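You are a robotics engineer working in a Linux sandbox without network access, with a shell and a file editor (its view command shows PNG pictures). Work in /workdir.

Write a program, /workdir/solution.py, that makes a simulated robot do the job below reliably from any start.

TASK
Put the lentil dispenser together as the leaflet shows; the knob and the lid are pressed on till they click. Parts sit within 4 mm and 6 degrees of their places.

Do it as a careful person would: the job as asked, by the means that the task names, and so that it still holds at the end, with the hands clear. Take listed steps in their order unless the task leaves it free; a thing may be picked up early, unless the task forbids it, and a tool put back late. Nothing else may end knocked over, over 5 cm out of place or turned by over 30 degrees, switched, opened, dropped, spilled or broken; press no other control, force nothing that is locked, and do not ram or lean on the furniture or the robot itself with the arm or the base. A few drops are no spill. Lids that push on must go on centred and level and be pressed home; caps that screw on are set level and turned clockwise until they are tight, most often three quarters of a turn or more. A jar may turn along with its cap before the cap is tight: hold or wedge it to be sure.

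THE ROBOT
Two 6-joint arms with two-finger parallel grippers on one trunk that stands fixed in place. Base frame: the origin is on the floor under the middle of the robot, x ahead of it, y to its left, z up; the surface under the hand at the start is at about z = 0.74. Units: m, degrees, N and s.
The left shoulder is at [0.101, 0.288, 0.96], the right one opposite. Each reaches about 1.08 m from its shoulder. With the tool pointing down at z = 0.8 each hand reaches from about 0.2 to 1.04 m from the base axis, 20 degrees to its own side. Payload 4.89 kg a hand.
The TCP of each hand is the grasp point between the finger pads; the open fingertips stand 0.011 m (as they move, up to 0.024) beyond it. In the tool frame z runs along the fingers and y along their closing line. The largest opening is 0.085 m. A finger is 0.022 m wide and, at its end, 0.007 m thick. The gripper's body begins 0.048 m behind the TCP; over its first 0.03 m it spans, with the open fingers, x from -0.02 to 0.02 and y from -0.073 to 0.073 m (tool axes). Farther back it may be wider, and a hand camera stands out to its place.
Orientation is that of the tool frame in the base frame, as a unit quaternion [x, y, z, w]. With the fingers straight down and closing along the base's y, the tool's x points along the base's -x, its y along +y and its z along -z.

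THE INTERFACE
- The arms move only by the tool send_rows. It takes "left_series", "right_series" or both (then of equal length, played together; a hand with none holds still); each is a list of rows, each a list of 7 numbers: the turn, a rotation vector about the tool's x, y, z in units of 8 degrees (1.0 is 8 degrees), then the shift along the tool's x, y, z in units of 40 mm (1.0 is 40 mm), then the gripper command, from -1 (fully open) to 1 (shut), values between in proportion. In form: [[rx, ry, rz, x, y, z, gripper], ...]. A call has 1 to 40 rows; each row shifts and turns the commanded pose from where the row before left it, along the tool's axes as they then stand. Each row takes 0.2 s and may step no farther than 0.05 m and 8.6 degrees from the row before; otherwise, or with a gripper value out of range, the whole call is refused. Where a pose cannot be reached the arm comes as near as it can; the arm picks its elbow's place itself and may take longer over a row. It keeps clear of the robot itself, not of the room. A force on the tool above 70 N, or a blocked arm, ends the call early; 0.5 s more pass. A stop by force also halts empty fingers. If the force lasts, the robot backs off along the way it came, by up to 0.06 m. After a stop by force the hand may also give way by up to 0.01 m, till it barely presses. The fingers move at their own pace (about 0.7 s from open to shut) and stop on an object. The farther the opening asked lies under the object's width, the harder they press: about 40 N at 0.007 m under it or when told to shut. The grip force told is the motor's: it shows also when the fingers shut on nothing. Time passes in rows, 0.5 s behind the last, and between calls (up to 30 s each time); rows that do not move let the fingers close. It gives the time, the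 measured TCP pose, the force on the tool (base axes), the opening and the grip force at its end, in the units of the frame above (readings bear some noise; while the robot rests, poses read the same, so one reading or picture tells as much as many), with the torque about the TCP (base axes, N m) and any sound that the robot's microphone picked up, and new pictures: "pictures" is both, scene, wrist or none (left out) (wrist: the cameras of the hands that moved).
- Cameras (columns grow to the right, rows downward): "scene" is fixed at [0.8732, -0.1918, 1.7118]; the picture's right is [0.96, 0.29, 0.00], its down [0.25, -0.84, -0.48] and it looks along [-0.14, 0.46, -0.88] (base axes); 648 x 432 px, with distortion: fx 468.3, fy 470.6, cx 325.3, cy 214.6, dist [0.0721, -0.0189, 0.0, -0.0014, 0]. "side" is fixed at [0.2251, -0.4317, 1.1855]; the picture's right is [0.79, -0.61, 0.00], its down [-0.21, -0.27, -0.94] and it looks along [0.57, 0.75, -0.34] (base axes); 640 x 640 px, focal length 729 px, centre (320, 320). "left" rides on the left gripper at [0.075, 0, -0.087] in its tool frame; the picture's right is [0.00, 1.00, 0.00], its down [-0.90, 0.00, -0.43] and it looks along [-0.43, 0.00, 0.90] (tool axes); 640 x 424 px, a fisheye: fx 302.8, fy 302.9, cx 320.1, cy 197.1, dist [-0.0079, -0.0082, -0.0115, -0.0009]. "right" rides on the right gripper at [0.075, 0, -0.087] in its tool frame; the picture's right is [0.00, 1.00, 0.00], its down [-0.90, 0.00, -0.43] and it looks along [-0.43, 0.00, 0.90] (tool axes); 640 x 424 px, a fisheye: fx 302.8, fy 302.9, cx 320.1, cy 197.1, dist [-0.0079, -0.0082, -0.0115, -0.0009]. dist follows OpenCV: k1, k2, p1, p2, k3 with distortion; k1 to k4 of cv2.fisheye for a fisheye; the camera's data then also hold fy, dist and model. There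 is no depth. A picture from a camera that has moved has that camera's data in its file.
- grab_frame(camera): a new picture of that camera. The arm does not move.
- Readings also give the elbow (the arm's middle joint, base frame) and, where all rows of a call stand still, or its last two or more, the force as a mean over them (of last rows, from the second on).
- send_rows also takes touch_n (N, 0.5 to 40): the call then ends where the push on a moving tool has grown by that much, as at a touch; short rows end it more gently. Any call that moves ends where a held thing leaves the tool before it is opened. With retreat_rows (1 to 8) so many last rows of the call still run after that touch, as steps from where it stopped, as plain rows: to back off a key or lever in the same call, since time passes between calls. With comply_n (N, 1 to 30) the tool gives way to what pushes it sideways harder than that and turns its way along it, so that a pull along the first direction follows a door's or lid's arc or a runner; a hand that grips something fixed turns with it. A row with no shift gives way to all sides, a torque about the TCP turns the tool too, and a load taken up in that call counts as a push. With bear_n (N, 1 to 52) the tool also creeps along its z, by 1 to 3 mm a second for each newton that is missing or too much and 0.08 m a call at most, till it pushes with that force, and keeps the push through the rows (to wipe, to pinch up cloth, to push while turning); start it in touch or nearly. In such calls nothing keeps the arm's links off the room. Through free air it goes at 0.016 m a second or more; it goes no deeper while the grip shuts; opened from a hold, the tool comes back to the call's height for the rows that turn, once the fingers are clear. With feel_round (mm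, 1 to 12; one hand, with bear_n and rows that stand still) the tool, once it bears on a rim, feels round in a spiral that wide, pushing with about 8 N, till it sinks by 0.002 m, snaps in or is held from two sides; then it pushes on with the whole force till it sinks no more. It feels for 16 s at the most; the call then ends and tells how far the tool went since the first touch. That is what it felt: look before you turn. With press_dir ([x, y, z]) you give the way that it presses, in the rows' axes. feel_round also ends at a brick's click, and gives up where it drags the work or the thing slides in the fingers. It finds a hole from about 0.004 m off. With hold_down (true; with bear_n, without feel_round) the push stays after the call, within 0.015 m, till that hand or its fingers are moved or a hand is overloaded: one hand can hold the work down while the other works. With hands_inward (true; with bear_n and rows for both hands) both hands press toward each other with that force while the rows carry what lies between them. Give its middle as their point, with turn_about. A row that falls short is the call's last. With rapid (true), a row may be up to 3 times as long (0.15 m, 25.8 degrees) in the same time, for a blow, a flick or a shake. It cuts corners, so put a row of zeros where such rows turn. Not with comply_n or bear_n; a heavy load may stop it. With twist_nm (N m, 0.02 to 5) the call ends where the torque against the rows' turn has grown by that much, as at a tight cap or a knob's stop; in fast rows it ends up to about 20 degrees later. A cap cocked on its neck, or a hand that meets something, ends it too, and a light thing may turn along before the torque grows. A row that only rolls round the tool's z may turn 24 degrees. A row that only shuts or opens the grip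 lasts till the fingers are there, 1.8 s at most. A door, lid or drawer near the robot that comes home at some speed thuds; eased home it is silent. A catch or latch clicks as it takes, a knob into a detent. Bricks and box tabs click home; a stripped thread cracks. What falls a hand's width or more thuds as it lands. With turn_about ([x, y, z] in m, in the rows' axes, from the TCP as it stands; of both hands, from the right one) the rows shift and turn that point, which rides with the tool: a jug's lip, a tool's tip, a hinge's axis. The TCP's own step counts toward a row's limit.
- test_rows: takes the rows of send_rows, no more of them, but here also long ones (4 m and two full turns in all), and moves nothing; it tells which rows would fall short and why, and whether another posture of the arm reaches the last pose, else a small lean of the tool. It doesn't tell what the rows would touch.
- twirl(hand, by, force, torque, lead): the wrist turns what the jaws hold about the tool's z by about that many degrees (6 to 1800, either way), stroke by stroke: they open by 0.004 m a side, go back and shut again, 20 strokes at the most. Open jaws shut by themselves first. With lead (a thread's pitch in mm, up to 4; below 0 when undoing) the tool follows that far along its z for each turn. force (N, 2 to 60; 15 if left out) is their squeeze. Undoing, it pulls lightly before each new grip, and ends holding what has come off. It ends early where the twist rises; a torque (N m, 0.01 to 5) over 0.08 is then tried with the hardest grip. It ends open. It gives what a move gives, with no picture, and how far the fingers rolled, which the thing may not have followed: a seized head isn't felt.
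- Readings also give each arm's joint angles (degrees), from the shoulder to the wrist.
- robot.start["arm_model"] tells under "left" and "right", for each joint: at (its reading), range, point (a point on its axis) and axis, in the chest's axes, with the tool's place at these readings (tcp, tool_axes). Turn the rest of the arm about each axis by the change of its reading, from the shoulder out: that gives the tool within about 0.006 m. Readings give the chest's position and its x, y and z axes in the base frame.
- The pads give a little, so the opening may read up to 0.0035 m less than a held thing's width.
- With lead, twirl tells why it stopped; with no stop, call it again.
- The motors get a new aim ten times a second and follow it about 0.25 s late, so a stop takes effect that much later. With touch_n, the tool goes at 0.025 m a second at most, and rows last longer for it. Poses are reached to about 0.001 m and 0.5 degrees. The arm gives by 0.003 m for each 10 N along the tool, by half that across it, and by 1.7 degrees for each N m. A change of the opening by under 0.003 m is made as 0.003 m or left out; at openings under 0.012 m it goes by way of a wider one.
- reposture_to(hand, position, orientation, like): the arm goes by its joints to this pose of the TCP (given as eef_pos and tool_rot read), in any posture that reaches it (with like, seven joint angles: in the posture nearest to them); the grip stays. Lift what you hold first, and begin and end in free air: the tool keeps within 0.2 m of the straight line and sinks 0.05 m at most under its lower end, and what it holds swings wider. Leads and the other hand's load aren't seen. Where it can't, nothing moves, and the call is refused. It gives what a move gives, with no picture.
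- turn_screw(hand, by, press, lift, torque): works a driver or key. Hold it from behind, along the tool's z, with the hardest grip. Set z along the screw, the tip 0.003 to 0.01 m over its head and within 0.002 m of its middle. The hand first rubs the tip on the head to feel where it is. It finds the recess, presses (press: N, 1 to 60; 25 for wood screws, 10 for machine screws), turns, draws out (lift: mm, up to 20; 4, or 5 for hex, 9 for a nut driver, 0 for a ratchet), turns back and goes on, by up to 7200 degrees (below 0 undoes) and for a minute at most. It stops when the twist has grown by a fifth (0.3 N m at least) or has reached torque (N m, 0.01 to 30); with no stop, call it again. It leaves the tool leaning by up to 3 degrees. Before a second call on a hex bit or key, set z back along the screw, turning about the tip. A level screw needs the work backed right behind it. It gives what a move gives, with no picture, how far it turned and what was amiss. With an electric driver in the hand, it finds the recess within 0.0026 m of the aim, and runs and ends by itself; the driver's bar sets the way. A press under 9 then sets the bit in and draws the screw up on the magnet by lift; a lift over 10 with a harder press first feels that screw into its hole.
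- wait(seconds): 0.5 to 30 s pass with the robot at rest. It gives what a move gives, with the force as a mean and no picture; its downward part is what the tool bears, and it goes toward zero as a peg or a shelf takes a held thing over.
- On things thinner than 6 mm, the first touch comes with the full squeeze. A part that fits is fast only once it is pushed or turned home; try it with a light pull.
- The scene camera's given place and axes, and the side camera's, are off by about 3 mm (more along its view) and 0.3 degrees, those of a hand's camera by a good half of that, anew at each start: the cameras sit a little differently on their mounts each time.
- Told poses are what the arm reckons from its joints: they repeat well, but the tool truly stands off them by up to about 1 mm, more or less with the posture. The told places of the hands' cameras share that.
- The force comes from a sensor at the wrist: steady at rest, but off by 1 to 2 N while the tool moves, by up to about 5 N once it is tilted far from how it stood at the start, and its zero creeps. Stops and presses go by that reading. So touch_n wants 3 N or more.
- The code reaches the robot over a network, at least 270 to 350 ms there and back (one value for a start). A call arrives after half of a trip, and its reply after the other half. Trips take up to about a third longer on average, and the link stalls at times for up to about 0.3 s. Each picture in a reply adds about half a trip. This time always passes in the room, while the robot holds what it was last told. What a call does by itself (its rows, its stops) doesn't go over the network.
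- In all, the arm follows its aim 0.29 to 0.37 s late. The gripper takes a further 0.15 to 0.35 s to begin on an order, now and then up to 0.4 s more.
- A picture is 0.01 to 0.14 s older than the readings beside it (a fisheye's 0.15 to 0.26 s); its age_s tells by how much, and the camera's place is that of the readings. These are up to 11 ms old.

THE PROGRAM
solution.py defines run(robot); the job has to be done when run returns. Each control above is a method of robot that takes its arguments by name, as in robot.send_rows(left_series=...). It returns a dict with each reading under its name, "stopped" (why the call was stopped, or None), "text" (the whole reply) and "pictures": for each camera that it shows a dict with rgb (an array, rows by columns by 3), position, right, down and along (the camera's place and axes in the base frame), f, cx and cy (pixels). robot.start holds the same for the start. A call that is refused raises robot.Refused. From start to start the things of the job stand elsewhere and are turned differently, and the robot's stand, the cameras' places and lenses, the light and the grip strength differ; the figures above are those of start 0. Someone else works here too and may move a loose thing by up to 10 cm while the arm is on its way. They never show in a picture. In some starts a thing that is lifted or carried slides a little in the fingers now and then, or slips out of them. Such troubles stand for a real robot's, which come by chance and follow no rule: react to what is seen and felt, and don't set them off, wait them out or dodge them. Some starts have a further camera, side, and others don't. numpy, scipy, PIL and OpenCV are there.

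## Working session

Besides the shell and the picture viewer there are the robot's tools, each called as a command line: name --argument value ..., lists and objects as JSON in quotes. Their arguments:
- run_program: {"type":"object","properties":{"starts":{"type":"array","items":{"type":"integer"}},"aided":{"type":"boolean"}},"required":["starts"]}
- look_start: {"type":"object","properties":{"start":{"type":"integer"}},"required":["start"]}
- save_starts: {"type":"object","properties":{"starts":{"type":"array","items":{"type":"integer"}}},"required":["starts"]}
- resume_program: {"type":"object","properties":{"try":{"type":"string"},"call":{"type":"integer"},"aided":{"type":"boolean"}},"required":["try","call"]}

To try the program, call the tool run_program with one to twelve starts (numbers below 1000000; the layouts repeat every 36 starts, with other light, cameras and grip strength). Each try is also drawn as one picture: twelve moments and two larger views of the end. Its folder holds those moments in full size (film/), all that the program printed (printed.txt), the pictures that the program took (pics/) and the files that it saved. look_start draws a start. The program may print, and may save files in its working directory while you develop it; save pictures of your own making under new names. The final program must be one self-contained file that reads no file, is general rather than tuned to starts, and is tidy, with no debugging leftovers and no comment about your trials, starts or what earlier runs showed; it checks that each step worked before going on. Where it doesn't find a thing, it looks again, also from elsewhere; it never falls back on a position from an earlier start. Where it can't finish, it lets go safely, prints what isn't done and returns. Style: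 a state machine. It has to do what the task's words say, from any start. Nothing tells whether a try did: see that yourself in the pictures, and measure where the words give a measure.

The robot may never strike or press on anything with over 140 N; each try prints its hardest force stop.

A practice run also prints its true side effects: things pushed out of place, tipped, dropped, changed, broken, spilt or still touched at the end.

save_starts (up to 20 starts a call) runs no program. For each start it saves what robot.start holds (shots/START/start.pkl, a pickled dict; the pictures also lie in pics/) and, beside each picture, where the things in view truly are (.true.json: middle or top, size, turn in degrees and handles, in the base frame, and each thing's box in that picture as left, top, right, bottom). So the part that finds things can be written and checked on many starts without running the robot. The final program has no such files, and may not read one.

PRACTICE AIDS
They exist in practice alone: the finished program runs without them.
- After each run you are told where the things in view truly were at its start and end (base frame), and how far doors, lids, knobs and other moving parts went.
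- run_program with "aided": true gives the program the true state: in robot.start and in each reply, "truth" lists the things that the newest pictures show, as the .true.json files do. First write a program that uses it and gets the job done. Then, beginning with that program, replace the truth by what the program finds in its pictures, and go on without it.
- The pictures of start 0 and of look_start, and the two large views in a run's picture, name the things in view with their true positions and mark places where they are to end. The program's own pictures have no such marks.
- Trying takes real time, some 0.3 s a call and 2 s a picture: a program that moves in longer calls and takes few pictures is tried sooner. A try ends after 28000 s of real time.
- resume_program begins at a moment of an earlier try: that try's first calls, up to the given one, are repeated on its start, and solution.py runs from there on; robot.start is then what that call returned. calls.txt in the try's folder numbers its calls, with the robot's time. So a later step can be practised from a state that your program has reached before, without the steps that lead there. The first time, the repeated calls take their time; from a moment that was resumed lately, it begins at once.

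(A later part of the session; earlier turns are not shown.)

```bash
cd /workdir; cat src/g_job.py
```

```text
# ------------------------------------------------------------ the state machine

SURVEY = (('right', -0.29, -30), ('right', -0.29, 20), ('right', -0.29, 75), ('left', -0.12, -75), ('left', -0.05, -10),
          ('left', 0.03, 70), ('left', 0.3, 70), ('left', 0.3, 0), ('left', 0.28, -70))    # hand, y on the board, yaw
NUDGES = ((0, 0), (0, 0), (1, 0), (-1, 0), (0, 1), (0, -1), (1.5, 1.5), (-1.5, -1.5), (1.5, -1.5), (-1.5, 1.5))
SEARCHES, SETBACKS = 3, 7       # for each part, before the job is given up
GIVE, GIVE_ACROSS = 0.45 * MM, 0.15 * MM        # how far an arm gives for each newton


class GiveUp(Exception):
    pass


class Job:
    """Each state is a method that does one step, checks it, and returns the next state."""

    def __init__(self, robot):
        self.robot = robot
        self.left, self.right = Arm(robot, 'left'), Arm(robot, 'right')
        self.world = self.planner = self.move = None
        self.in_hand = None         # the held part's pose in the tool frame
        self.weight = 0.0
        self.stand = None           # the foot's pose as the left arm knows it, while that hand holds the housing
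        self.inspected = True       # whether the dispenser need not be looked over
        self.misses = 0             # of the seat, with the present grasp
        self.searches, self.setbacks = Counter(), Counter()

    def run(self):
        state = self.locate_board
        while state:
            try:
                state = state()
            except (Trouble, GiveUp, self.robot.Refused) as trouble:
                state = self.after(trouble, state)

    def after(self, trouble, state):
        print(f'{state.__name__}: {trouble}')
        name = self.move.name if self.move else 'search'
        self.setbacks[name] += 1
        if state == self.finish:
            return self.report
        if isinstance(trouble, GiveUp) or self.setbacks[name] > SETBACKS:
            return self.finish
        return self.recover

    @property
    def arm(self):
        return self.move.arm

    @property
    def part(self):
        return self.world.parts[self.move.name]

    def other(self, arm):
        return self.right if arm is self.left else self.left

    # ---- moving and looking

    def obstacles(self, arm):
        """What an arm has to keep clear of, the other hand included."""
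        other = self.other(arm)
        held = [self.part] if self.in_hand is not None else []
        return self.world.obstacles(held) + hand_blocks(other.tool, other.gap)

    def travel(self, arm, goal):
        load = apply(self.in_hand, self.part.shape.points) if self.in_hand is not None and arm is self.arm else None
        gap = arm.gap if load is not None else max(arm.gap, arm.opening)
        legs = route(arm, arm.aim, goal, gap, self.obstacles(arm), load)
        if legs is None:
            raise Trouble(f'the {arm.side} hand has no clear way')
        arm.follow([T for start, end, laps in legs for T in glide(start, end, 0.04 if load is None else 0.03, laps)] + [goal])
        if distance(arm.tool, goal) > 6 * MM:
            raise Trouble(f'the {arm.side} hand did not get where it was sent')

    def park(self, arm):
        if distance(arm.tool, arm.rest) > 0.02:
            self.travel(arm, arm.rest)

    def look(self, arm):
        view, other = arm.look(), self.other(arm)
        view.hands.append((gripper_at(other.gap)[2], other.tool))
        return view

    def tour(self, stops):
        """Pictures of each (arm, target, reach, yaw) that can be got at."""
        views = []
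        for arm, target, reach, yaw in stops:
            self.park(self.other(arm))
            goal = viewpoint(arm, target, reach, yaw, self.obstacles(arm))
            if goal is not None:
                arm.opening = OPEN
                self.travel(arm, goal)
                views.append(self.look(arm))
        return views

    def survey_stops(self, x=0.02, stretch=1.0, more_yaw=0):
        return [(getattr(self, side), apply(self.world.board.pose, (x, stretch * y, 0)), 0.31, yaw + more_yaw)
                for side, y, yaw in SURVEY]

    def measure_dispenser(self, view):
        if not self.world.measure_dispenser([view], 2 if view.arm is self.left else 4):
            self.inspected = False
            raise Trouble('the dispenser is not seen as it stood')

    def measure_in_hand(self, view):
        part = self.part
        part.pose = view.tool @ self.in_hand
        frame = view.tool @ shift(z=tip_reach(self.arm.gap) - 8 * MM)
        fit = Fit([part], spread(1, 0.3, 1.5, 0.5, 1.5, 1), [view], frame=frame).settle(6)
        slid = Fit([part], spread(3, 0.3, 8, 0.5, 8, 1.5), [view], frame=frame).settle(60)
        fit = slid if slid.score() > fit.score() + 0.08 else fit
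        if fit.score() < 0.25:
            raise Trouble(f'the {part.name} is not seen in the hand')
        part.pose = fit.pose
        self.in_hand = inverse(view.tool) @ part.pose

    def goal_tool(self):
        """The tool's pose with the held part at its goal."""
        move = self.move
        goal = self.world.seat(self.part) if move.final and move.name in SEATS else move.goal
        return goal @ move.put.turn @ inverse(move.pick.turn) @ inverse(self.in_hand)

    def way_in(self):
        """The direction in which the held part goes to its goal, and how far it has to go from where it waits."""
        if not (self.move.final and self.move.name in SEATS):
            return -Z, 0.025
        seat = SEATS[self.move.name]
        return self.world.parts[seat.carrier].pose[:3, :3] @ seat.way, seat.travel * MM + HOVER

    # ---- states: finding the parts

    def locate_board(self):
        arms = {'left': self.left, 'right': self.right}
        views = [View(picture, arms.get(camera)) for camera, picture in self.robot.start['pictures'].items()]
        for yaw in (0, -40, 40, None):
            board, contrast = find_board(views)
            if contrast > 0.05:
                self.world = World(board)
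                self.planner = Planner(self.world, self.left, self.right)
                return self.survey
            for arm in arms.values() if yaw is not None else ():
                arm.follow(glide(arm.aim, tool_pose(arm.rest[:3, 3] + 0.12 * Z, yaw, 15)))
                views.append(arm.look())
        raise GiveUp('the board with the parts is not found')

    def survey(self):
        views = self.tour(self.survey_stops())
        for arm in (self.left, self.right):
            aim_camera(arm, [view for view in views if view.arm is arm][:3])
        scene = View(self.robot.start['pictures']['scene'])
        self.world.measure_furniture(scene, [view for view in views if view.arm is self.left])
        chart = Chart(views, self.world.board.pose)
        self.world.mark_cloth(chart)
        self.world.find(chart)
        return self.choose

    def search(self):
        """Looks for a missing part, first round where it was last seen, then all over from ever other sides."""
        world = self.world
        part = min(world.missing(), key=lambda part: self.searches[part.name])
        self.searches[part.name] += 1
        count = self.searches[part.name]
        if count == 1 and part.name in world.last_seen:
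            target = np.r_[world.last_seen[part.name].centre[:2], BOARD_Z]
            arm = self.left if world.board.pose[1, 3] - target[1] < 0.2 else self.right
            stops = [(arm, target, 0.3, heading(target - arm.base) + yaw) for yaw in (-70, 0, 70)]
        else:
            stops = self.survey_stops(*((0.08, 1.3, 30) if count % 2 else (-0.03, 1.1, -25)))
        world.find(Chart(self.tour(stops), world.board.pose))
        if world.foot.pose is not None and world.parts['tray'].seated and not world.foot.seated:
            world.foot.pose, world.foot.seated = nearest_like(world.foot, world.last_seen['foot'].pose), True
            world.arrange()
        return self.choose

    def inspect(self):
        """Looks the dispenser over from both ends, where a lean shows plainly."""
        world, foot = self.world, self.world.foot
        middle, yaw = apply(foot.pose, 0.1 * Z), heading(foot.pose[:3, 0])
        views = self.tour([(self.left, middle, 0.25, yaw + more) for more in (0, 180)])
        self.inspected = True
        if not world.measure_dispenser(views, 6):
            world.lose(foot)
        return self.choose

    def choose(self):
        world = self.world
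        due = next((part for part in world.parts.values() if not part.seated), None)
        if not self.inspected:
            return self.inspect
        if due is None:
            return self.finish if world.stands_straight() else self.hold_handle
        if any(self.searches[part.name] < SEARCHES for part in world.missing()):
            return self.search
        if due.pose is None:
            raise GiveUp(f'the {due.name} is not found')
        self.move, self.misses = self.planner.next_move(due), 0
        if self.move is None:
            raise GiveUp(f'there is no way to bring the {due.name} to its place')
        return self.approach if self.move.grasp else self.view_foot

    def view_foot(self):
        self.tour([(self.left, self.part.centre, 0.22, 0)])
        return self.check

    # ---- states: taking a part

    def pick_tool(self):
        return self.part.pose @ self.move.pick.turn @ self.move.grasp.tool

    def close_in(self, arm, tool, part):
        arm.reach(tool @ shift(z=-0.045))
        if arm.feel(tool[:3, 2] * 0.045, touch_n=6) and distance(arm.tool, tool) > 3 * MM:
            raise Trouble(f'the hand met something on its way to the {part.name}')

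    def clasp(self, arm, width, part):
        arm.set_gap(0)
        if not -4.5 * MM < arm.gap - width < 2.5 * MM:
            raise Trouble(f'the fingers did not close squarely on the {part.name}')

    def approach(self):
        """Goes to where the hand looks at the part, and measures it anew."""
        arm, part = self.arm, self.part
        self.park(self.other(arm))
        arm.opening = self.move.pick.opening
        self.travel(arm, self.pick_tool() @ shift(z=-BACK_OFF))
        views, others = [self.look(arm)], self.world.covers([part])
        fit = likeliest([fit_resting(twin, views, others, 3.5, 16) for twin in doubles(part)])
        if fit.score() < LIKELY:
            self.world.lose(part)
            raise Trouble(f'the {part.name} is no longer where it was')
        self.searches[part.name] = 0
        off, turned = misfit(part, fit.pose)
        part.pose = fit.pose
        if off > 8 * MM or turned > 10:
            raise Trouble(f'the {part.name} lies otherwise than it seemed')
        return self.grasp

    def grasp(self):
        arm, part, grasp = self.arm, self.part, self.move.grasp
        self.close_in(arm, self.pick_tool(), part)
        view = self.look(arm)
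        fit = fit_resting(part, [view], self.world.covers([part]), 1.0, 4)
        if fit.score() < 0.25:
            self.world.lose(part)
            raise Trouble(f'the {part.name} is not between the fingers')
        part.pose = fit.pose
        unloaded = arm.steady_force()
        self.clasp(arm, grasp.width, part)
        grip = inverse(arm.tool) @ self.pick_tool()
        square = pose(grip[:3, 3] * (1, 0, 1)) @ align(grip[:3, 1], Y) @ pose(rotation=grip[:3, :3])
        self.in_hand = square @ inverse(self.move.pick.turn @ grasp.tool)
        arm.follow(glide(arm.aim, moved(arm.aim, 0.03 * Z), 0.015), free=False)
        self.weight = max(0.0, float((unloaded - arm.steady_force())[2]))
        return self.hold_housing if self.move.final and part.name == 'knob' else self.carry

    def hold_housing(self):
        """The left hand takes hold of the housing, to bear the push on the knob."""
        self.take_hold(BY_HOUSING)
        self.stand = self.world.foot.pose
        return self.carry

    def take_hold(self, steadying):
        left, part = self.left, self.world.parts[steadying.name]
        left.opening = steadying.opening
        self.travel(left, steadying.tool(left, part.pose) @ shift(z=-BACK_OFF))
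        self.measure_dispenser(self.look(left))
        self.close_in(left, steadying.tool(left, part.pose), part)
        self.clasp(left, steadying.width, part)

    # ---- states: putting it in

    def carry(self):
        way, length = self.way_in()
        self.travel(self.arm, moved(self.goal_tool(), -way * length))
        return self.aim

    def aim(self):
        """Measures the part in the hand and its seat in one picture, until the hand stands before the seat."""
        arm = self.arm
        for _ in range(4):
            view = self.look(arm)
            if abs(arm.gap - self.move.grasp.width) > 6 * MM:
                raise Dropped('the fingers have closed further')
            self.measure_in_hand(view)
            if self.move.final and self.move.name in SEATS:
                self.measure_dispenser(view)
            way, length = self.way_in()
            waiting = moved(self.goal_tool(), -way * length)
            if distance(arm.tool, waiting) < 2.5 * MM and angle(arm.tool, waiting) < 2:
                return self.insert
            if (clearance(arm, self.goal_tool(), arm.gap, self.obstacles(arm)) < -MM
                    or arm.posture(self.goal_tool()).slack[0] < 0):
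                break
            arm.reach(waiting)
        raise Trouble(f'the {self.move.name} cannot be put in as it lies in the hand')

    def insert(self):
        """Lowers the part until it bears, and presses it home if it is one that clicks."""
        arm, move = self.arm, self.move
        seat = SEATS.get(move.name) if move.final else None
        way, length = self.way_in()
        across = align(-Z, way) @ turn(Z, heading(self.world.foot.pose[:3, 0]) if seat and way[2] < -0.9 else 0)
        goal = moved(self.goal_tool(), across[:3, :2] @ NUDGES[self.misses] * 1.5 * MM)
        arm.reach(moved(goal, -way * (length - HOVER / 2)))
        zero, arm.clicked = arm.steady_force(), False
        arm.feel(way * (length - HOVER / 2 + 4 * MM), touch_n=4)
        if seat and move.name == 'lid':
            motion = self.sway_to(0, 0, sink=1.5 * MM)
            goal, way = motion @ goal, motion[:3, :3] @ way
        short = self.press(goal, way, zero, seat)
        if arm.clicked if seat and seat.clicks else abs(short) < (2 if seat else 6) * MM:
            return self.release
        print(f'the {move.name} stopped {short / MM:.1f} mm short')
        self.misses += 1
        arm.follow(glide(arm.aim, moved(goal, -way * length), 0.01))
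        if self.misses >= (len(NUDGES) if seat else 2):
            raise Trouble(f'the {move.name} does not go in')
        return self.aim

    def press(self, goal, way, zero, seat):
        """Pushes on in small steps, giving way sideways, and lets up again; tells how far short of the goal it got."""
        arm, holder = self.arm, None if self.stand is None else self.left
        anchor, clicks = holder and holder.tool, bool(seat and seat.clicks)
        for _ in range(45):
            load = zero - arm.force
            push = load @ way - (0 if holder else self.weight)
            drift = (holder.tool - anchor)[:3, 3] @ way if holder else 0.0
            short = (goal[:3, 3] - arm.tool[:3, 3]) @ way + drift
            entered = seat and short < (seat.travel - 2) * MM
            enough = 60 if clicks and entered else 3 if not seat or short < MM else 14 if entered else 7
            if push > enough or arm.clicked or short < -8 * MM:
                break
            step = np.clip(min(enough - push + 3, 6) * GIVE, MM, 3 * MM)
            yielding = np.clip(-(load - way * (load @ way)) * 0.7 * GIVE_ACROSS, -MM, MM)
            ways = {arm: [moved(arm.aim, way * (step / 2 if holder else step) + yielding)] * 2}
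            if holder:
                ways[holder] = [moved(holder.aim, -way * (0.6 * drift + step / 2 * (push > 3)))] * 2
            send(ways, free=False)
        if arm.clicked:
            arm.follow([moved(arm.aim, way * 1.5 * MM)], free=False)
        eased = {arm: arm.tool, holder: anchor} if holder else {arm: arm.tool}
        send({hand: between(hand.aim, T, (0.3, 0.7, 1)) for hand, T in eased.items()}, free=False)
        return short

    def sway_to(self, posts, head, sink=0.0):
        """Leads the dispenser's head, by the lid, into this lean; gives the motion that this takes."""
        world, left = self.world, self.left
        motion = world.foot.pose @ leaning(posts, head) @ inverse(world.foot.pose @ world.sway)
        left.follow([*line(left.aim, moved(motion @ left.aim, -sink * Z), 3 * MM, 1.5)], free=False)
        world.sway = leaning(posts, head)
        world.arrange()
        return motion

    def release(self):
        arm, part = self.arm, self.part
        part.pose, self.in_hand = arm.tool @ self.in_hand, None
        part.seated = self.move.final and part.name in SEATS and SEATS[part.name].clicks
        if part.seated and part.name == 'lid':
            return self.stand_up
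        self.let_go(arm, self.move.put.opening)
        if self.stand is not None:
            self.park(arm)
            self.free_housing()
        return self.check

    def let_go(self, arm, opening):
        arm.set_gap(opening)
        arm.follow([*glide(arm.aim, arm.aim @ shift(z=-BACK_OFF), 0.02), arm.aim @ shift(z=-BACK_OFF)])

    def free_housing(self):
        self.world.foot.pose, self.stand = self.stand, None
        self.world.arrange()
        self.left.feel(-3 * MM * Z, touch_n=5)
        self.let_go(self.left, OPEN)

    def check(self):
        """Looks at the part where it was left; it counts as seated if it is seen in its place."""
        world, move, part = self.world, self.move, self.part
        view = self.look(self.left if move.final else self.arm)
        if move.final and move.name in SEATS:
            self.measure_dispenser(view)
            seat = world.seat(part)
            part.pose = seat
            fit = Fit([part], spread(1.5, 1.5, 1, 1, 1, 2), [view], world.covers([part])).settle(8)
            off, turned = misfit(part.at(fit.pose), seat)
            part.seated = part.seated or fit.score() > 0.3 and off < 3.2 * MM and turned < 5
            if part.seated:
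                print(f'the {part.name} is in its place')
                return self.choose
        else:
            part.pose = part.pose if move.grasp is None else nearest_like(part.at(move.goal), part.pose)
            fit = fit_resting(part, [view], world.covers([part]), 3.5, 16)
        part.pose = fit.pose
        if fit.score() < LIKELY:
            world.lose(part)
        elif part.name == 'foot':
            part.pose, part.seated = self.planner.facing(part.pose), True
        if part.pose is None or move.final and not part.seated:
            raise Trouble(f'the {part.name} is not seen where it should be')
        return self.choose

    # ---- states: standing it straight

    def hold_handle(self):
        """Takes the dispenser by the lid again when it has not stayed straight."""
        self.setbacks['lean'] += 1
        if self.setbacks['lean'] > SETBACKS:
            raise GiveUp('the dispenser does not stay straight')
        self.take_hold(BY_HANDLE)
        self.sway_to(0, 0, sink=MM)
        return self.stand_up

    def stand_up(self):
        """The knob's weight makes the head fall forward at a jolt, so a finger lowers it gently from a backward lean."""
        left = self.left
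        self.measure_dispenser(self.look(left))
        self.sway_to(0, 5, sink=MM)
        self.sway_to(2, 2)
        for more in (4, 9):
            left.set_gap(BY_HANDLE.width + more * MM)
        left.follow(line(left.aim, moved(left.aim, -8 * MM * self.world.foot.pose[:3, 1]), 0.3 * MM), free=False)
        self.world.sway, self.inspected = np.eye(4), False
        self.world.arrange()
        self.let_go(left, BY_HANDLE.opening)
        return self.choose

    # ---- states: when something went wrong, and the end

    def recover(self):
        """Empties the hands and brings them into free air."""
        for arm in (self.left, self.right):
            arm.steady_force()
        if self.in_hand is not None and abs(self.arm.gap - self.move.grasp.width) > 6 * MM:
            self.part.pose, self.in_hand = self.arm.tool @ self.in_hand, None
            self.world.lose(self.part)
            self.arm.opening = self.move.pick.opening
        if self.stand is not None:
            self.free_housing()
        if self.in_hand is not None:
            return self.set_aside
        for arm in (self.left, self.right):
            if self.world and clearance(arm, arm.tool, arm.gap, self.obstacles(arm), None) < 0.02 or arm.opening == 0:
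                self.let_go(arm, max(arm.opening, self.move.pick.opening if self.move and self.move.pick else OPEN))
        return self.choose if self.world and self.world.known() else self.survey if self.world else self.locate_board

    def set_aside(self):
        """Finds a free spot for the part as it lies in the hand, so that it can be taken anew."""
        arm, part, move = self.arm, self.part, self.move
        self.park(self.other(arm))
        obstacles = self.obstacles(arm)
        for up in part.shape.ups:
            for spot, like in product(self.planner.free_spots(part, up, obstacles), part.shape.turns):
                tool = spot.pose @ like @ inverse(self.in_hand)
                if (angle_between(tool[:3, 2], -Z) < 62 and arm.posture([tool, tool @ shift(z=-BACK_OFF)]).slack.min() > 0.01
                        and clearance(arm, tool, move.pick.opening, obstacles) > 1.5 * MM):
                    put = Hold(0.0, like @ move.pick.turn, tool, move.pick.opening)
                    self.move, self.misses = Move(arm, part.name, move.grasp, move.pick, put, spot.pose, 0.0), 0
                    return self.carry
        raise GiveUp(f'there is no room to put the {part.name} down')

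    def finish(self):
        """Lets go of whatever is still held, on what lies beneath, and takes the hands away."""
        if self.stand is not None:
            self.free_housing()
        if self.in_hand is not None:
            arm = self.arm
            arm.feel(Z * (TABLE_Z - arm.tool[2, 3]), touch_n=4 + self.weight)
            self.part.pose, self.in_hand = arm.tool @ self.in_hand, None
            self.let_go(arm, self.move.pick.opening)
        for arm in (self.left, self.right) if self.world else ():
            self.park(arm)
        return self.report

    def report(self):
        left_out = [name for name in SEATS if not (self.world and self.world.parts[name].seated)]
        if left_out:
            print(f'Not done: the {", the ".join(left_out)}.')
        elif not (self.inspected and self.world.foot.seated and self.world.stands_straight()):
            print('Not done: all parts are on, but the dispenser is not seen standing straight.')
        else:
            print('The dispenser is put together.')


def run(robot):
    Job(robot).run()
```

```bash
cd /workdir; cat dev/probe.py dev/ed.py dev/data.py dev/resume.py; cat dev/t_plan.py dev/t_find.py; cat dev/kin0.py
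```

```text
# ======== dev instrumentation (not part of the final program)
import pickle,time,traceback
NAMES={'dispenser foot':'foot','spill tray':'tray','catch cup':'cup','post':'post','bridge':'bridge','wheel housing':'housing','paddle wheel':'wheel','turning knob':'knob','canister':'canister','canister lid':'lid'}
np.set_printoptions(suppress=True,precision=1,linewidth=200)
_print=print; TRACE=open('trace.txt','w')
def print(*a):
    _print(*a,file=TRACE,flush=True); t=str(a[0])
    if not(t[:1] in '[ ' or t.endswith('in its place')): _print(*a)
class Spy:
    def __init__(s,r): s.r=r; s.start=r.start; s.Refused=r.Refused; s.t=0; s.n=0; s.truth=[]; s.hook=None; s.real=[0,0]
    def send_rows(s,**k):
        s.hook and s.hook(); t0=time.time(); o=s.r.send_rows(**k); s.real[0]+=time.time()-t0; s.t=o['t']; s.n+=1
        s.text=o['text']; odd=[l for l in s.text.split('\n') if not re.match(r'(t|left_|right_|chest|heard|stopped)\b|left_|right_',l) and l.strip() and "joints allow" not in l]
        if odd: print('   call',s.n,' / '.join(odd)[:300])
        h=[l for l in o['text'].split('\n') if l.startswith('heard')]
        if h or o['stopped'] and 'as was asked' not in o['stopped']: print('   call',s.n,h,o['stopped'])
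        return o
    def grab_frame(s,**k):
        t0=time.time(); o=s.r.grab_frame(**k); s.real[1]+=time.time()-t0; s.truth=o.get('truth',[]); s.n+=1; return o
LOG=[]; SNAPS=[]; RESUME=None
_settle=Fit.settle; FITS=[]
def settle(self,tries=1):
    _settle(self,tries); self.sc=self.score(); FITS.append(self); del FITS[:-9]; return self
Fit.settle=settle
class Probe(Job):
    def look(s,arm):
        v=Job.look(s,arm); s.looked=True
        LOG.append(dict(state=s.state,side=arm.side,pic=v.picture,gap=arm.gap,truth=s.robot.truth,mount=arm.mount,name=s.move and s.move.name,in_hand=s.in_hand,n=s.robot.n,
            other=(s.other(arm).tool,s.other(arm).gap),sway=s.world.sway,poses={k:p.pose for k,p in s.world.parts.items()},seated=[k for k,p in s.world.parts.items() if p.seated],board=s.world.board.pose))
        return v
    def err(s,p):
        c=[t for t in s.robot.truth if NAMES.get(t['name'])==p.name.split()[-1]]
        if not c or p.pose is None: return ''
        t=min(c,key=lambda t:norm(np.array(t['centre'])-p.centre))
        return f"{p.name[:4]}{(p.centre-t['centre'])*1e3} y{t['yaw']:.0f} t{t['tilt']}"
    def tower(s):
        T={NAMES.get(t['name']):t for t in s.robot.truth}
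        if 'foot' not in T: return ''
        f=T['foot']; y=s.world.foot.pose[:3,1] if s.world.foot.pose is not None else Y
        return ''.join(f" {n[:2]}{(np.array(T[n]['centre'])-f['centre'])@y*1e3:.0f}t{T[n]['tilt']}" for n in('bridge','canister','lid') if n in T and (n=='bridge' or s.world.parts[n].seated))
    def press(s,goal,way,zero,seat):
        a=s.arm; tr=[]; h=None if s.stand is None else s.left; h0=h and h.tool
        def spy(): l=zero-a.force; tr.append(f"{(goal[:3,3]-a.tool[:3,3])@way*1e3:.1f}:{l@way:.0f}/{norm(l-way*(l@way)):.0f}"+(f"h{(h.tool-h0)[:3,3]@way*1e3:.1f}" if h else '')+'!'*a.clicked)
        s.robot.hook=spy
        try: r=Job.press(s,goal,way,zero,seat)
        finally: spy(); s.robot.hook=None; print('     press',' '.join(tr),'lat',(a.tool-goal)[:3,3]*1e3)
        return r
    def snap(s,state):
        w=s.world; m=s.move; hd=lambda h:h and dict(vars(h))
        return dict(state=state,n=s.robot.n,board=w.board.pose,leaflet=w.leaflet.pose,doubt=w.leaflet_doubt,cloths=(w.cloths.frames,w.cloths.sizes),last_seen={k:t.pose for k,t in w.last_seen.items()},sway=w.sway,
            parts={k:{a:b for a,b in vars(p).items() if a!='shape'} for k,p in w.parts.items()},arms={a.side:dict(mount=a.mount,aim=a.aim,opening=a.opening) for a in(s.left,s.right)},
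            move=m and dict(vars(m),arm=m.arm.side,grasp=hd(m.grasp),pick=hd(m.pick),put=hd(m.put)),
            job={k:v for k,v in vars(s).items() if isinstance(v,(int,float,bool,np.ndarray,type(None))) and k not in('move','world','planner')})
    def restore(s,d):
        s.world=w=World(d['board']); s.planner=Planner(w,s.left,s.right); w.leaflet.pose=d['leaflet']; w.leaflet_doubt=d['doubt']; w.cloths=Blocks(*d['cloths']); w.last_seen={k:w.parts[k].at(p) for k,p in d['last_seen'].items()}; w.sway=d['sway']
        for k,v in d['parts'].items(): vars(w.parts[k]).update(v)
        for k,v in d['arms'].items(): vars(getattr(s,k)).update(v)
        m=d['move']; vars(s).update(d['job']); s.robot.n=d['n']
        if m: s.move=Move(**dict(m,arm=getattr(s,m['arm']),grasp=m['grasp'] and Grasp(**m['grasp']),pick=m['pick'] and Hold(**m['pick']),put=m['put'] and Hold(**m['put'])))
        return getattr(s,d['state'])
    def run(s):
        state=s.restore(RESUME) if RESUME else s.locate_board; t00=time.time()
        while state:
            if s.world: SNAPS.append(s.snap(state.__name__))
            s.state=state.__name__; s.looked=False; FITS.clear(); t0=time.process_time(); held=s.in_hand
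            try: nxt=state()
            except (Trouble,GiveUp,s.robot.Refused) as e: nxt=s.after(e,state)
            except Exception: traceback.print_exc(); nxt=None
            m=s.move; x=''
            if s.state=='choose' and m and m.grasp and nxt==s.approach: x=f"{m.name} {m.arm.side} final={m.final} lean {angle_between(m.pick.tool[:3,2],-Z):.0f}/{angle_between(m.put.tool[:3,2],-Z):.0f} open {m.pick.opening*1e3:.0f} c{m.cost:.1f}"
            if s.looked and m and s.state not in('search','survey','view_foot'):
                x=' '.join(f'{f.sc*100:.0f}' for f in FITS[-{'aim':9,'check':9,'inspect':9,'stand_up':9}.get(s.state,1):])+' '+s.err(s.part)
                if s.state in('aim','check') and m.name in SEATS: x+=' '+s.err(s.world.parts[SEATS[m.name].carrier])
                if s.state=='check': f=FITS[-1]; x+=f' tw{np.r_[f.twist[:3]*1e3,np.degrees(f.twist[3:])]}'
                if s.state=='aim' and held is not None and s.in_hand is not None: w=twist_between(np.eye(4),s.in_hand@inverse(held)); x+=f' slip{np.r_[w[:3]*1e3,np.degrees(w[3:])]}'
                if s.state=='grasp': x+=f' gap{s.arm.gap*1e3:.1f} w{s.weight:.1f}'
            if s.looked and s.world.parts['knob'].seated and s.state not in('approach','grasp'): w=twist_between(shift(z=.098),s.world.sway@shift(z=.098)); x+=f' sway[{w[1]*1e3:.1f} {np.degrees(w[3]):.1f}] true'+s.tower()
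            if s.state in('survey','search'): x='missing '+str([p.name for p in s.world.missing()])
            if x: print(f'[{s.robot.n} t{s.robot.t:.0f}] {s.state} {x}'+(f' cpu{time.process_time()-t0:.0f}' if time.process_time()-t0>4 else ''))
            if s.looked: LOG[-1]['after']={k:p.pose for k,p in s.world.parts.items()}
            state=nxt
        pickle.dump(dict(log=LOG,snaps=SNAPS,start=s.robot.start,mounts=dict(left=s.left.mount,right=s.right.mount)),open('log.pkl','wb')); print('real s',round(time.time()-t00),'rows/pics',np.round(s.robot.real),'cpu',round(time.process_time()),'setbacks',dict(s.setbacks))
def run(robot): Probe(Spy(robot)).run()
def sub(f,a,b):
    f=f if '/' in f else [p for p in __import__('glob').glob('/workdir/src/*.py') if p.split('/')[-1].startswith(f)][0]
    s=open(f).read(); assert s.count(a)==1,(f,a[:60],s.count(a)); open(f,'w').write(s.replace(a,b))
def cut(f,a,b,new):
    """replace from the start of a up to the start of b (None: end of file)"""
    f=f if '/' in f else [p for p in __import__('glob').glob('/workdir/src/*.py') if p.split('/')[-1].startswith(f)][0]
    s=open(f).read(); assert s.count(a)==1,(f,a[:60],s.count(a)); i=s.index(a); j=s.index(b,i+1) if b else len(s); open(f,'w').write(s[:i]+new+s[j:])
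import sys,pickle,glob,time; sys.path[:0]=['/workdir/tmp','/workdir/dev']
from prog import *
from sheet import load,grid
NAMES={'dispenser foot':'foot','spill tray':'tray','catch cup':'cup','post':'post','bridge':'bridge','wheel housing':'housing','paddle wheel':'wheel','turning knob':'knob','canister':'canister','canister lid':'lid'}
class Rb: pass
def survey(f):
    d=load(f); r=Rb(); r.start=d['start']; A={s:Arm(r,s) for s in('left','right')}
    B,sc=find_board([View(p,A.get(k)) for k,p in r.start['pictures'].items()])
    V=[View(v['pic'],A[v['side']]) for v in d['views']]
    T={(t['name'],tuple(t['centre'])):t for v in d['views'] for t in v['truth']}
    return r,list(A.values()),B,V,list(T.values())
def draw(fit,view,px=300,g=.7,k=0):
    tr=fit.trace(fit.things[k],view)
    if tr is None: return np.zeros((px,px,3),np.uint8)
    off,plain,P,_=fit.measure(tr,2); uv=view.project(P)
    lo=uv.min(0)-10;hi=uv.max(0)+10;s=px/(hi-lo).max()
    im=cv2.warpAffine(view.picture['rgb'],np.array([[s,0,-lo[0]*s],[0,s,-lo[1]*s]]),(px,px),flags=cv2.INTER_CUBIC)
    im=(255*(im/255.)**g).astype(np.uint8)[:,:,::-1].copy()
    for u,o,p,t in zip((uv-lo)*s,off,plain,tr.trust):
        good=p*np.exp(-.5*(o/1.1)**4)>.5
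        cv2.circle(im,(int(u[0]*8),int(u[1]*8)),9 if t>.5 else 5,(0,255,0) if good else (0,0,255) if t>0 else (255,128,0),-1,cv2.LINE_AA,3)
    return im
def true_pose(t):
    """pose of a truth entry; tilted ones only roughly (None)"""
    n=NAMES.get(t['name']); c=np.array(t['centre'])
    if n=='wheel': return pose(c)@turn(Z,t['yaw']+90)@turn(Y,-90)@turn(Z,90)
    if t['tilt']: return None
    return shift(c[0],c[1],t['foot_top_z'][0])@turn(Z,t['yaw'])
def error(thing,T):
    """(dx,dy,dz mm, yaw deg, tilt est, tilt true) of an estimate against the truth list"""
    c=[t for t in T if NAMES.get(t['name'])==thing.name.split()[-1]]
    if not c: return None
    t=min(c,key=lambda t:norm(np.array(t['centre'])-thing.centre))
    per=360/(thing.shape.turns[:,2,2]>.99).sum(); n=NAMES[t['name']]
    yaw=heading(thing.pose[:3,2])-t['yaw']+90 if n=='wheel' else heading(thing.pose[:3,0])-t['yaw']
    if n=='wheel': per=360
    return np.r_[(thing.centre-t['centre'])*1e3,0 if per<20 else (yaw+per/2)%per-per/2,angle_between(thing.pose[:3,2],Z),t['tilt']]
def true_things(T):
    out=[Thing(NAMES[t['name']],SHAPES[NAMES[t['name']]],true_pose(t)) for t in T if t['name'] in NAMES]
    b=[t for t in T if 'board' in t['name']][0]
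    return [t for t in out if t.pose is not None]+[Thing('board',BOARD,shift(*b['centre'][:2],BOARD_Z)@turn(Z,b['yaw']+90))]
def logged(f):
    """log entries of a probe run, each with a View"""
    d=load(f if f.endswith('pkl') else f'/workdir/{f}/log.pkl'); r=Rb(); r.start=d['start']
    for e in d['log']:
        a=Arm(r,e['side']); a.gap=e['gap']; a.mount=d['mounts'][e['side']]; e['view']=View(e['pic'],a)
        e['view'].hands.append((gripper_at(e['other'][1])[2],e['other'][0]))
    return d['log']
def zoom(view,c,half,px=400,g=.6):
    u=view.project(c); s=px/(2*half*view.picture['f']/norm(c-view.camera[:3,3]))
    im=cv2.warpAffine(view.picture['rgb'],np.array([[s,0,px/2-u[0]*s],[0,s,px/2-u[1]*s]]),(px,px),flags=cv2.INTER_CUBIC)
    return (255*(im/255.)**g).astype(np.uint8)[:,:,::-1].copy()
"""resume.py RUN [N [STATE [extra.py]]]: lists the snapshots, or builds solution.py to go on from the snapshot at call N"""
import sys,pickle,base64,os
def build(snap,extra=''):
    open('/workdir/tmp/resume_tail.py','w').write(f"import base64\nRESUME=pickle.loads(base64.b64decode({base64.b64encode(pickle.dumps(snap))!r}))\n")
    os.system(f'/workdir/build.sh dev/probe.py tmp/resume_tail.py {extra}')
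if __name__=='__main__':
    S=pickle.load(open(f'/workdir/runs/{sys.argv[1]}/log.pkl','rb'))['snaps']
    if len(sys.argv)<3: print(' '.join(f"{s['n']}:{s['state']}"+(f"({s['move']['name']})" if s['state']=='approach' else '') for s in S))
    else: build([s for s in S if s['n']==int(sys.argv[2]) and (len(sys.argv)<4 or s['state']==sys.argv[3])][0],' '.join(sys.argv[4:]))
import sys; sys.path[:0]=['/workdir/dev','/workdir']
from data import *
from tools_dump import truth
def world(s):
    T=truth(s); p=[t for t in T if t['name']=='post'][0]['centre']; W=World(shift(p[0]+.075,p[1]-.135,BOARD_Z)); W.leaflet_doubt=.005
    posts=['first post','second post']
    for t in T:
        n=NAMES.get(t['name'])
        if not n: continue
        th=W.parts[posts.pop(0) if n=='post' else n]; P=true_pose(t); c=np.array(t['centre'])
        if P is None:
            o=W.overhang(c); out=np.eye(3)[o.argmax()]*np.sign(c-W.board.pose[:3,3])
            R=turn(Z,t['yaw'])
            if n=='bridge':
                e=max((R[:3,0],-R[:3,0]),key=lambda e:W.overhang(c+.058*e).max()); R=turn(np.cross(Z,e),8)@R
            elif t['tilt']>=90: R=R@turn(Y,t['tilt'])
            else: R=turn(np.cross(Z,out),t['tilt'])@R
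            P=pose(c)@R@pose(-th.shape.mesh.centre)
        th.pose=P
    if s in (0,4): W.leaflet.pose=W.leaflet.pose@shift(y=-.005)
    n=[t for t in T if 'napk' in t['name']]
    if n: W.cloths=block(120,200,0,50,40).at(shift(n[0]['centre'][0]-.005,n[0]['centre'][1]+.015,TABLE_Z)@turn(Z,60))
    r=Rb(); r.start=load(f'/workdir/shots/{s}/start.pkl')
    return W,Arm(r,'left'),Arm(r,'right')
def lean(h): return round(angle_between(h.tool[:3,2],-Z))
if __name__=='__main__':
  for s in map(int,sys.argv[1:]):
    W,L,R=world(s); P=Planner(W,L,R); t0=time.time(); foot=W.parts['foot']
    out=f'{s}'
    for n,th in W.parts.items():
        for k in range(5):
            t0=time.time(); m=P.next_move(th); t0=time.time()-t0
            if m is None: out+=f' {n}:NONE'; th.pose=th.pose if n=='foot' else W.seat(th); break
            if m.name=='foot': out+=f' foot d{distance(m.goal,foot.pose)*1e3:.0f} a{misfit(foot,m.goal)[1]:.0f} {t0:.0f}s'
            elif not m.final or lean(m.pick)>(35 if n=='knob' else 20) or m.cost>4.5 or t0>5: out+=f' | {m.name[:4]}{"" if m.final else ">"}{m.arm.side[0]} {lean(m.pick)}/{lean(m.put)} c{m.cost:.0f}'+(f' {t0:.0f}s' if t0>3 else '')
            W.parts[m.name].pose=m.goal
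            if m.final: break
        th.seated=True
    print(out,flush=True)
import sys; sys.path[:0]=['/workdir/dev']
from data import *
np.set_printoptions(suppress=True)
for f in sorted(glob.glob('/workdir/runs/01[34]*/survey.pkl'))[int(sys.argv[1])::2]:
    r,A,B,V,T=survey(f); t0=time.time()
    for a in A: aim_camera(a,[v for v in V if v.arm is a][:3])
    W=World(B); t1=time.time(); W.measure_furniture(View(r.start['pictures']['scene']),V[3:]); t2=time.time(); ch=Chart(V,W.board.pose); W.mark_cloth(ch); W.find(ch); t3=time.time()
    b=[t for t in T if 'board' in t['name']][0]; l=[t for t in T if 'leaflet' in t['name']]
    print(f[14:26],'t %.1f %.1f %.1f'%(t1-t0,t2-t1,t3-t2),'board',((W.board.pose[:2,3]-b['centre'][:2])*1e3).round(1),'leaf',W.leaflet_doubt,(W.cloths.sizes[:,:2]*2).round(2),(W.cloths.frames[:,:2,3]).round(2),[t['centre'][:2] for t in T if 'napk' in t['name']][:1],[((W.leaflet.pose[:2,3]-t['centre'][:2])*1e3).round() for t in l[:1]])
    out=''
    for p in W.parts.values():
        if p.pose is None: out+=f' {p.name}:MISSING'; continue
        e=error(p,T); sc=Fit([p],LOOSE,best_views(V,p.centre),W.covers([p])).score()
        out+=f' {p.name[:3]} {sc:.2f}'+(' !'+str(e.round(1)) if norm(e[:3])>4 or abs(e[3])>5 or abs(e[4]-e[5])>3 else '')
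    print(out)
def ik(h,p,R):
    s=1 if h=='left' else -1
    z=R[:,2]; w=np.array(p)-0.242*z-[0.06,0.42*s,0.96]
    rho=np.hypot(w[0],w[1]); phi=np.arctan2(w[1],w[0])+s*np.arcsin(0.134/rho)
    r=np.array([np.cos(phi),np.sin(phi),0]); l=np.array([-r[1],r[0],0])
    a=np.cross(z,l); a/=np.linalg.norm(a)
    q5=np.arccos(-s*z@l); q6=-s*np.arctan2(np.cross(-a,R[:,0])@z,-a@R[:,0])
    u=w-0.1*a; x,y=u@r,u[2]
    c=(x*x+y*y-0.425**2-0.392**2)/(2*0.425*0.392)
    if c>1: return None
    q3=np.arccos(c); q2=np.arctan2(x,y)-np.arctan2(0.392*np.sin(q3),0.425+0.392*c)
    q4=q2+q3+np.pi/2-np.arctan2(a@r,a[2])
    return np.degrees([-s*phi,q2,q3,q4,q5,q6])
```

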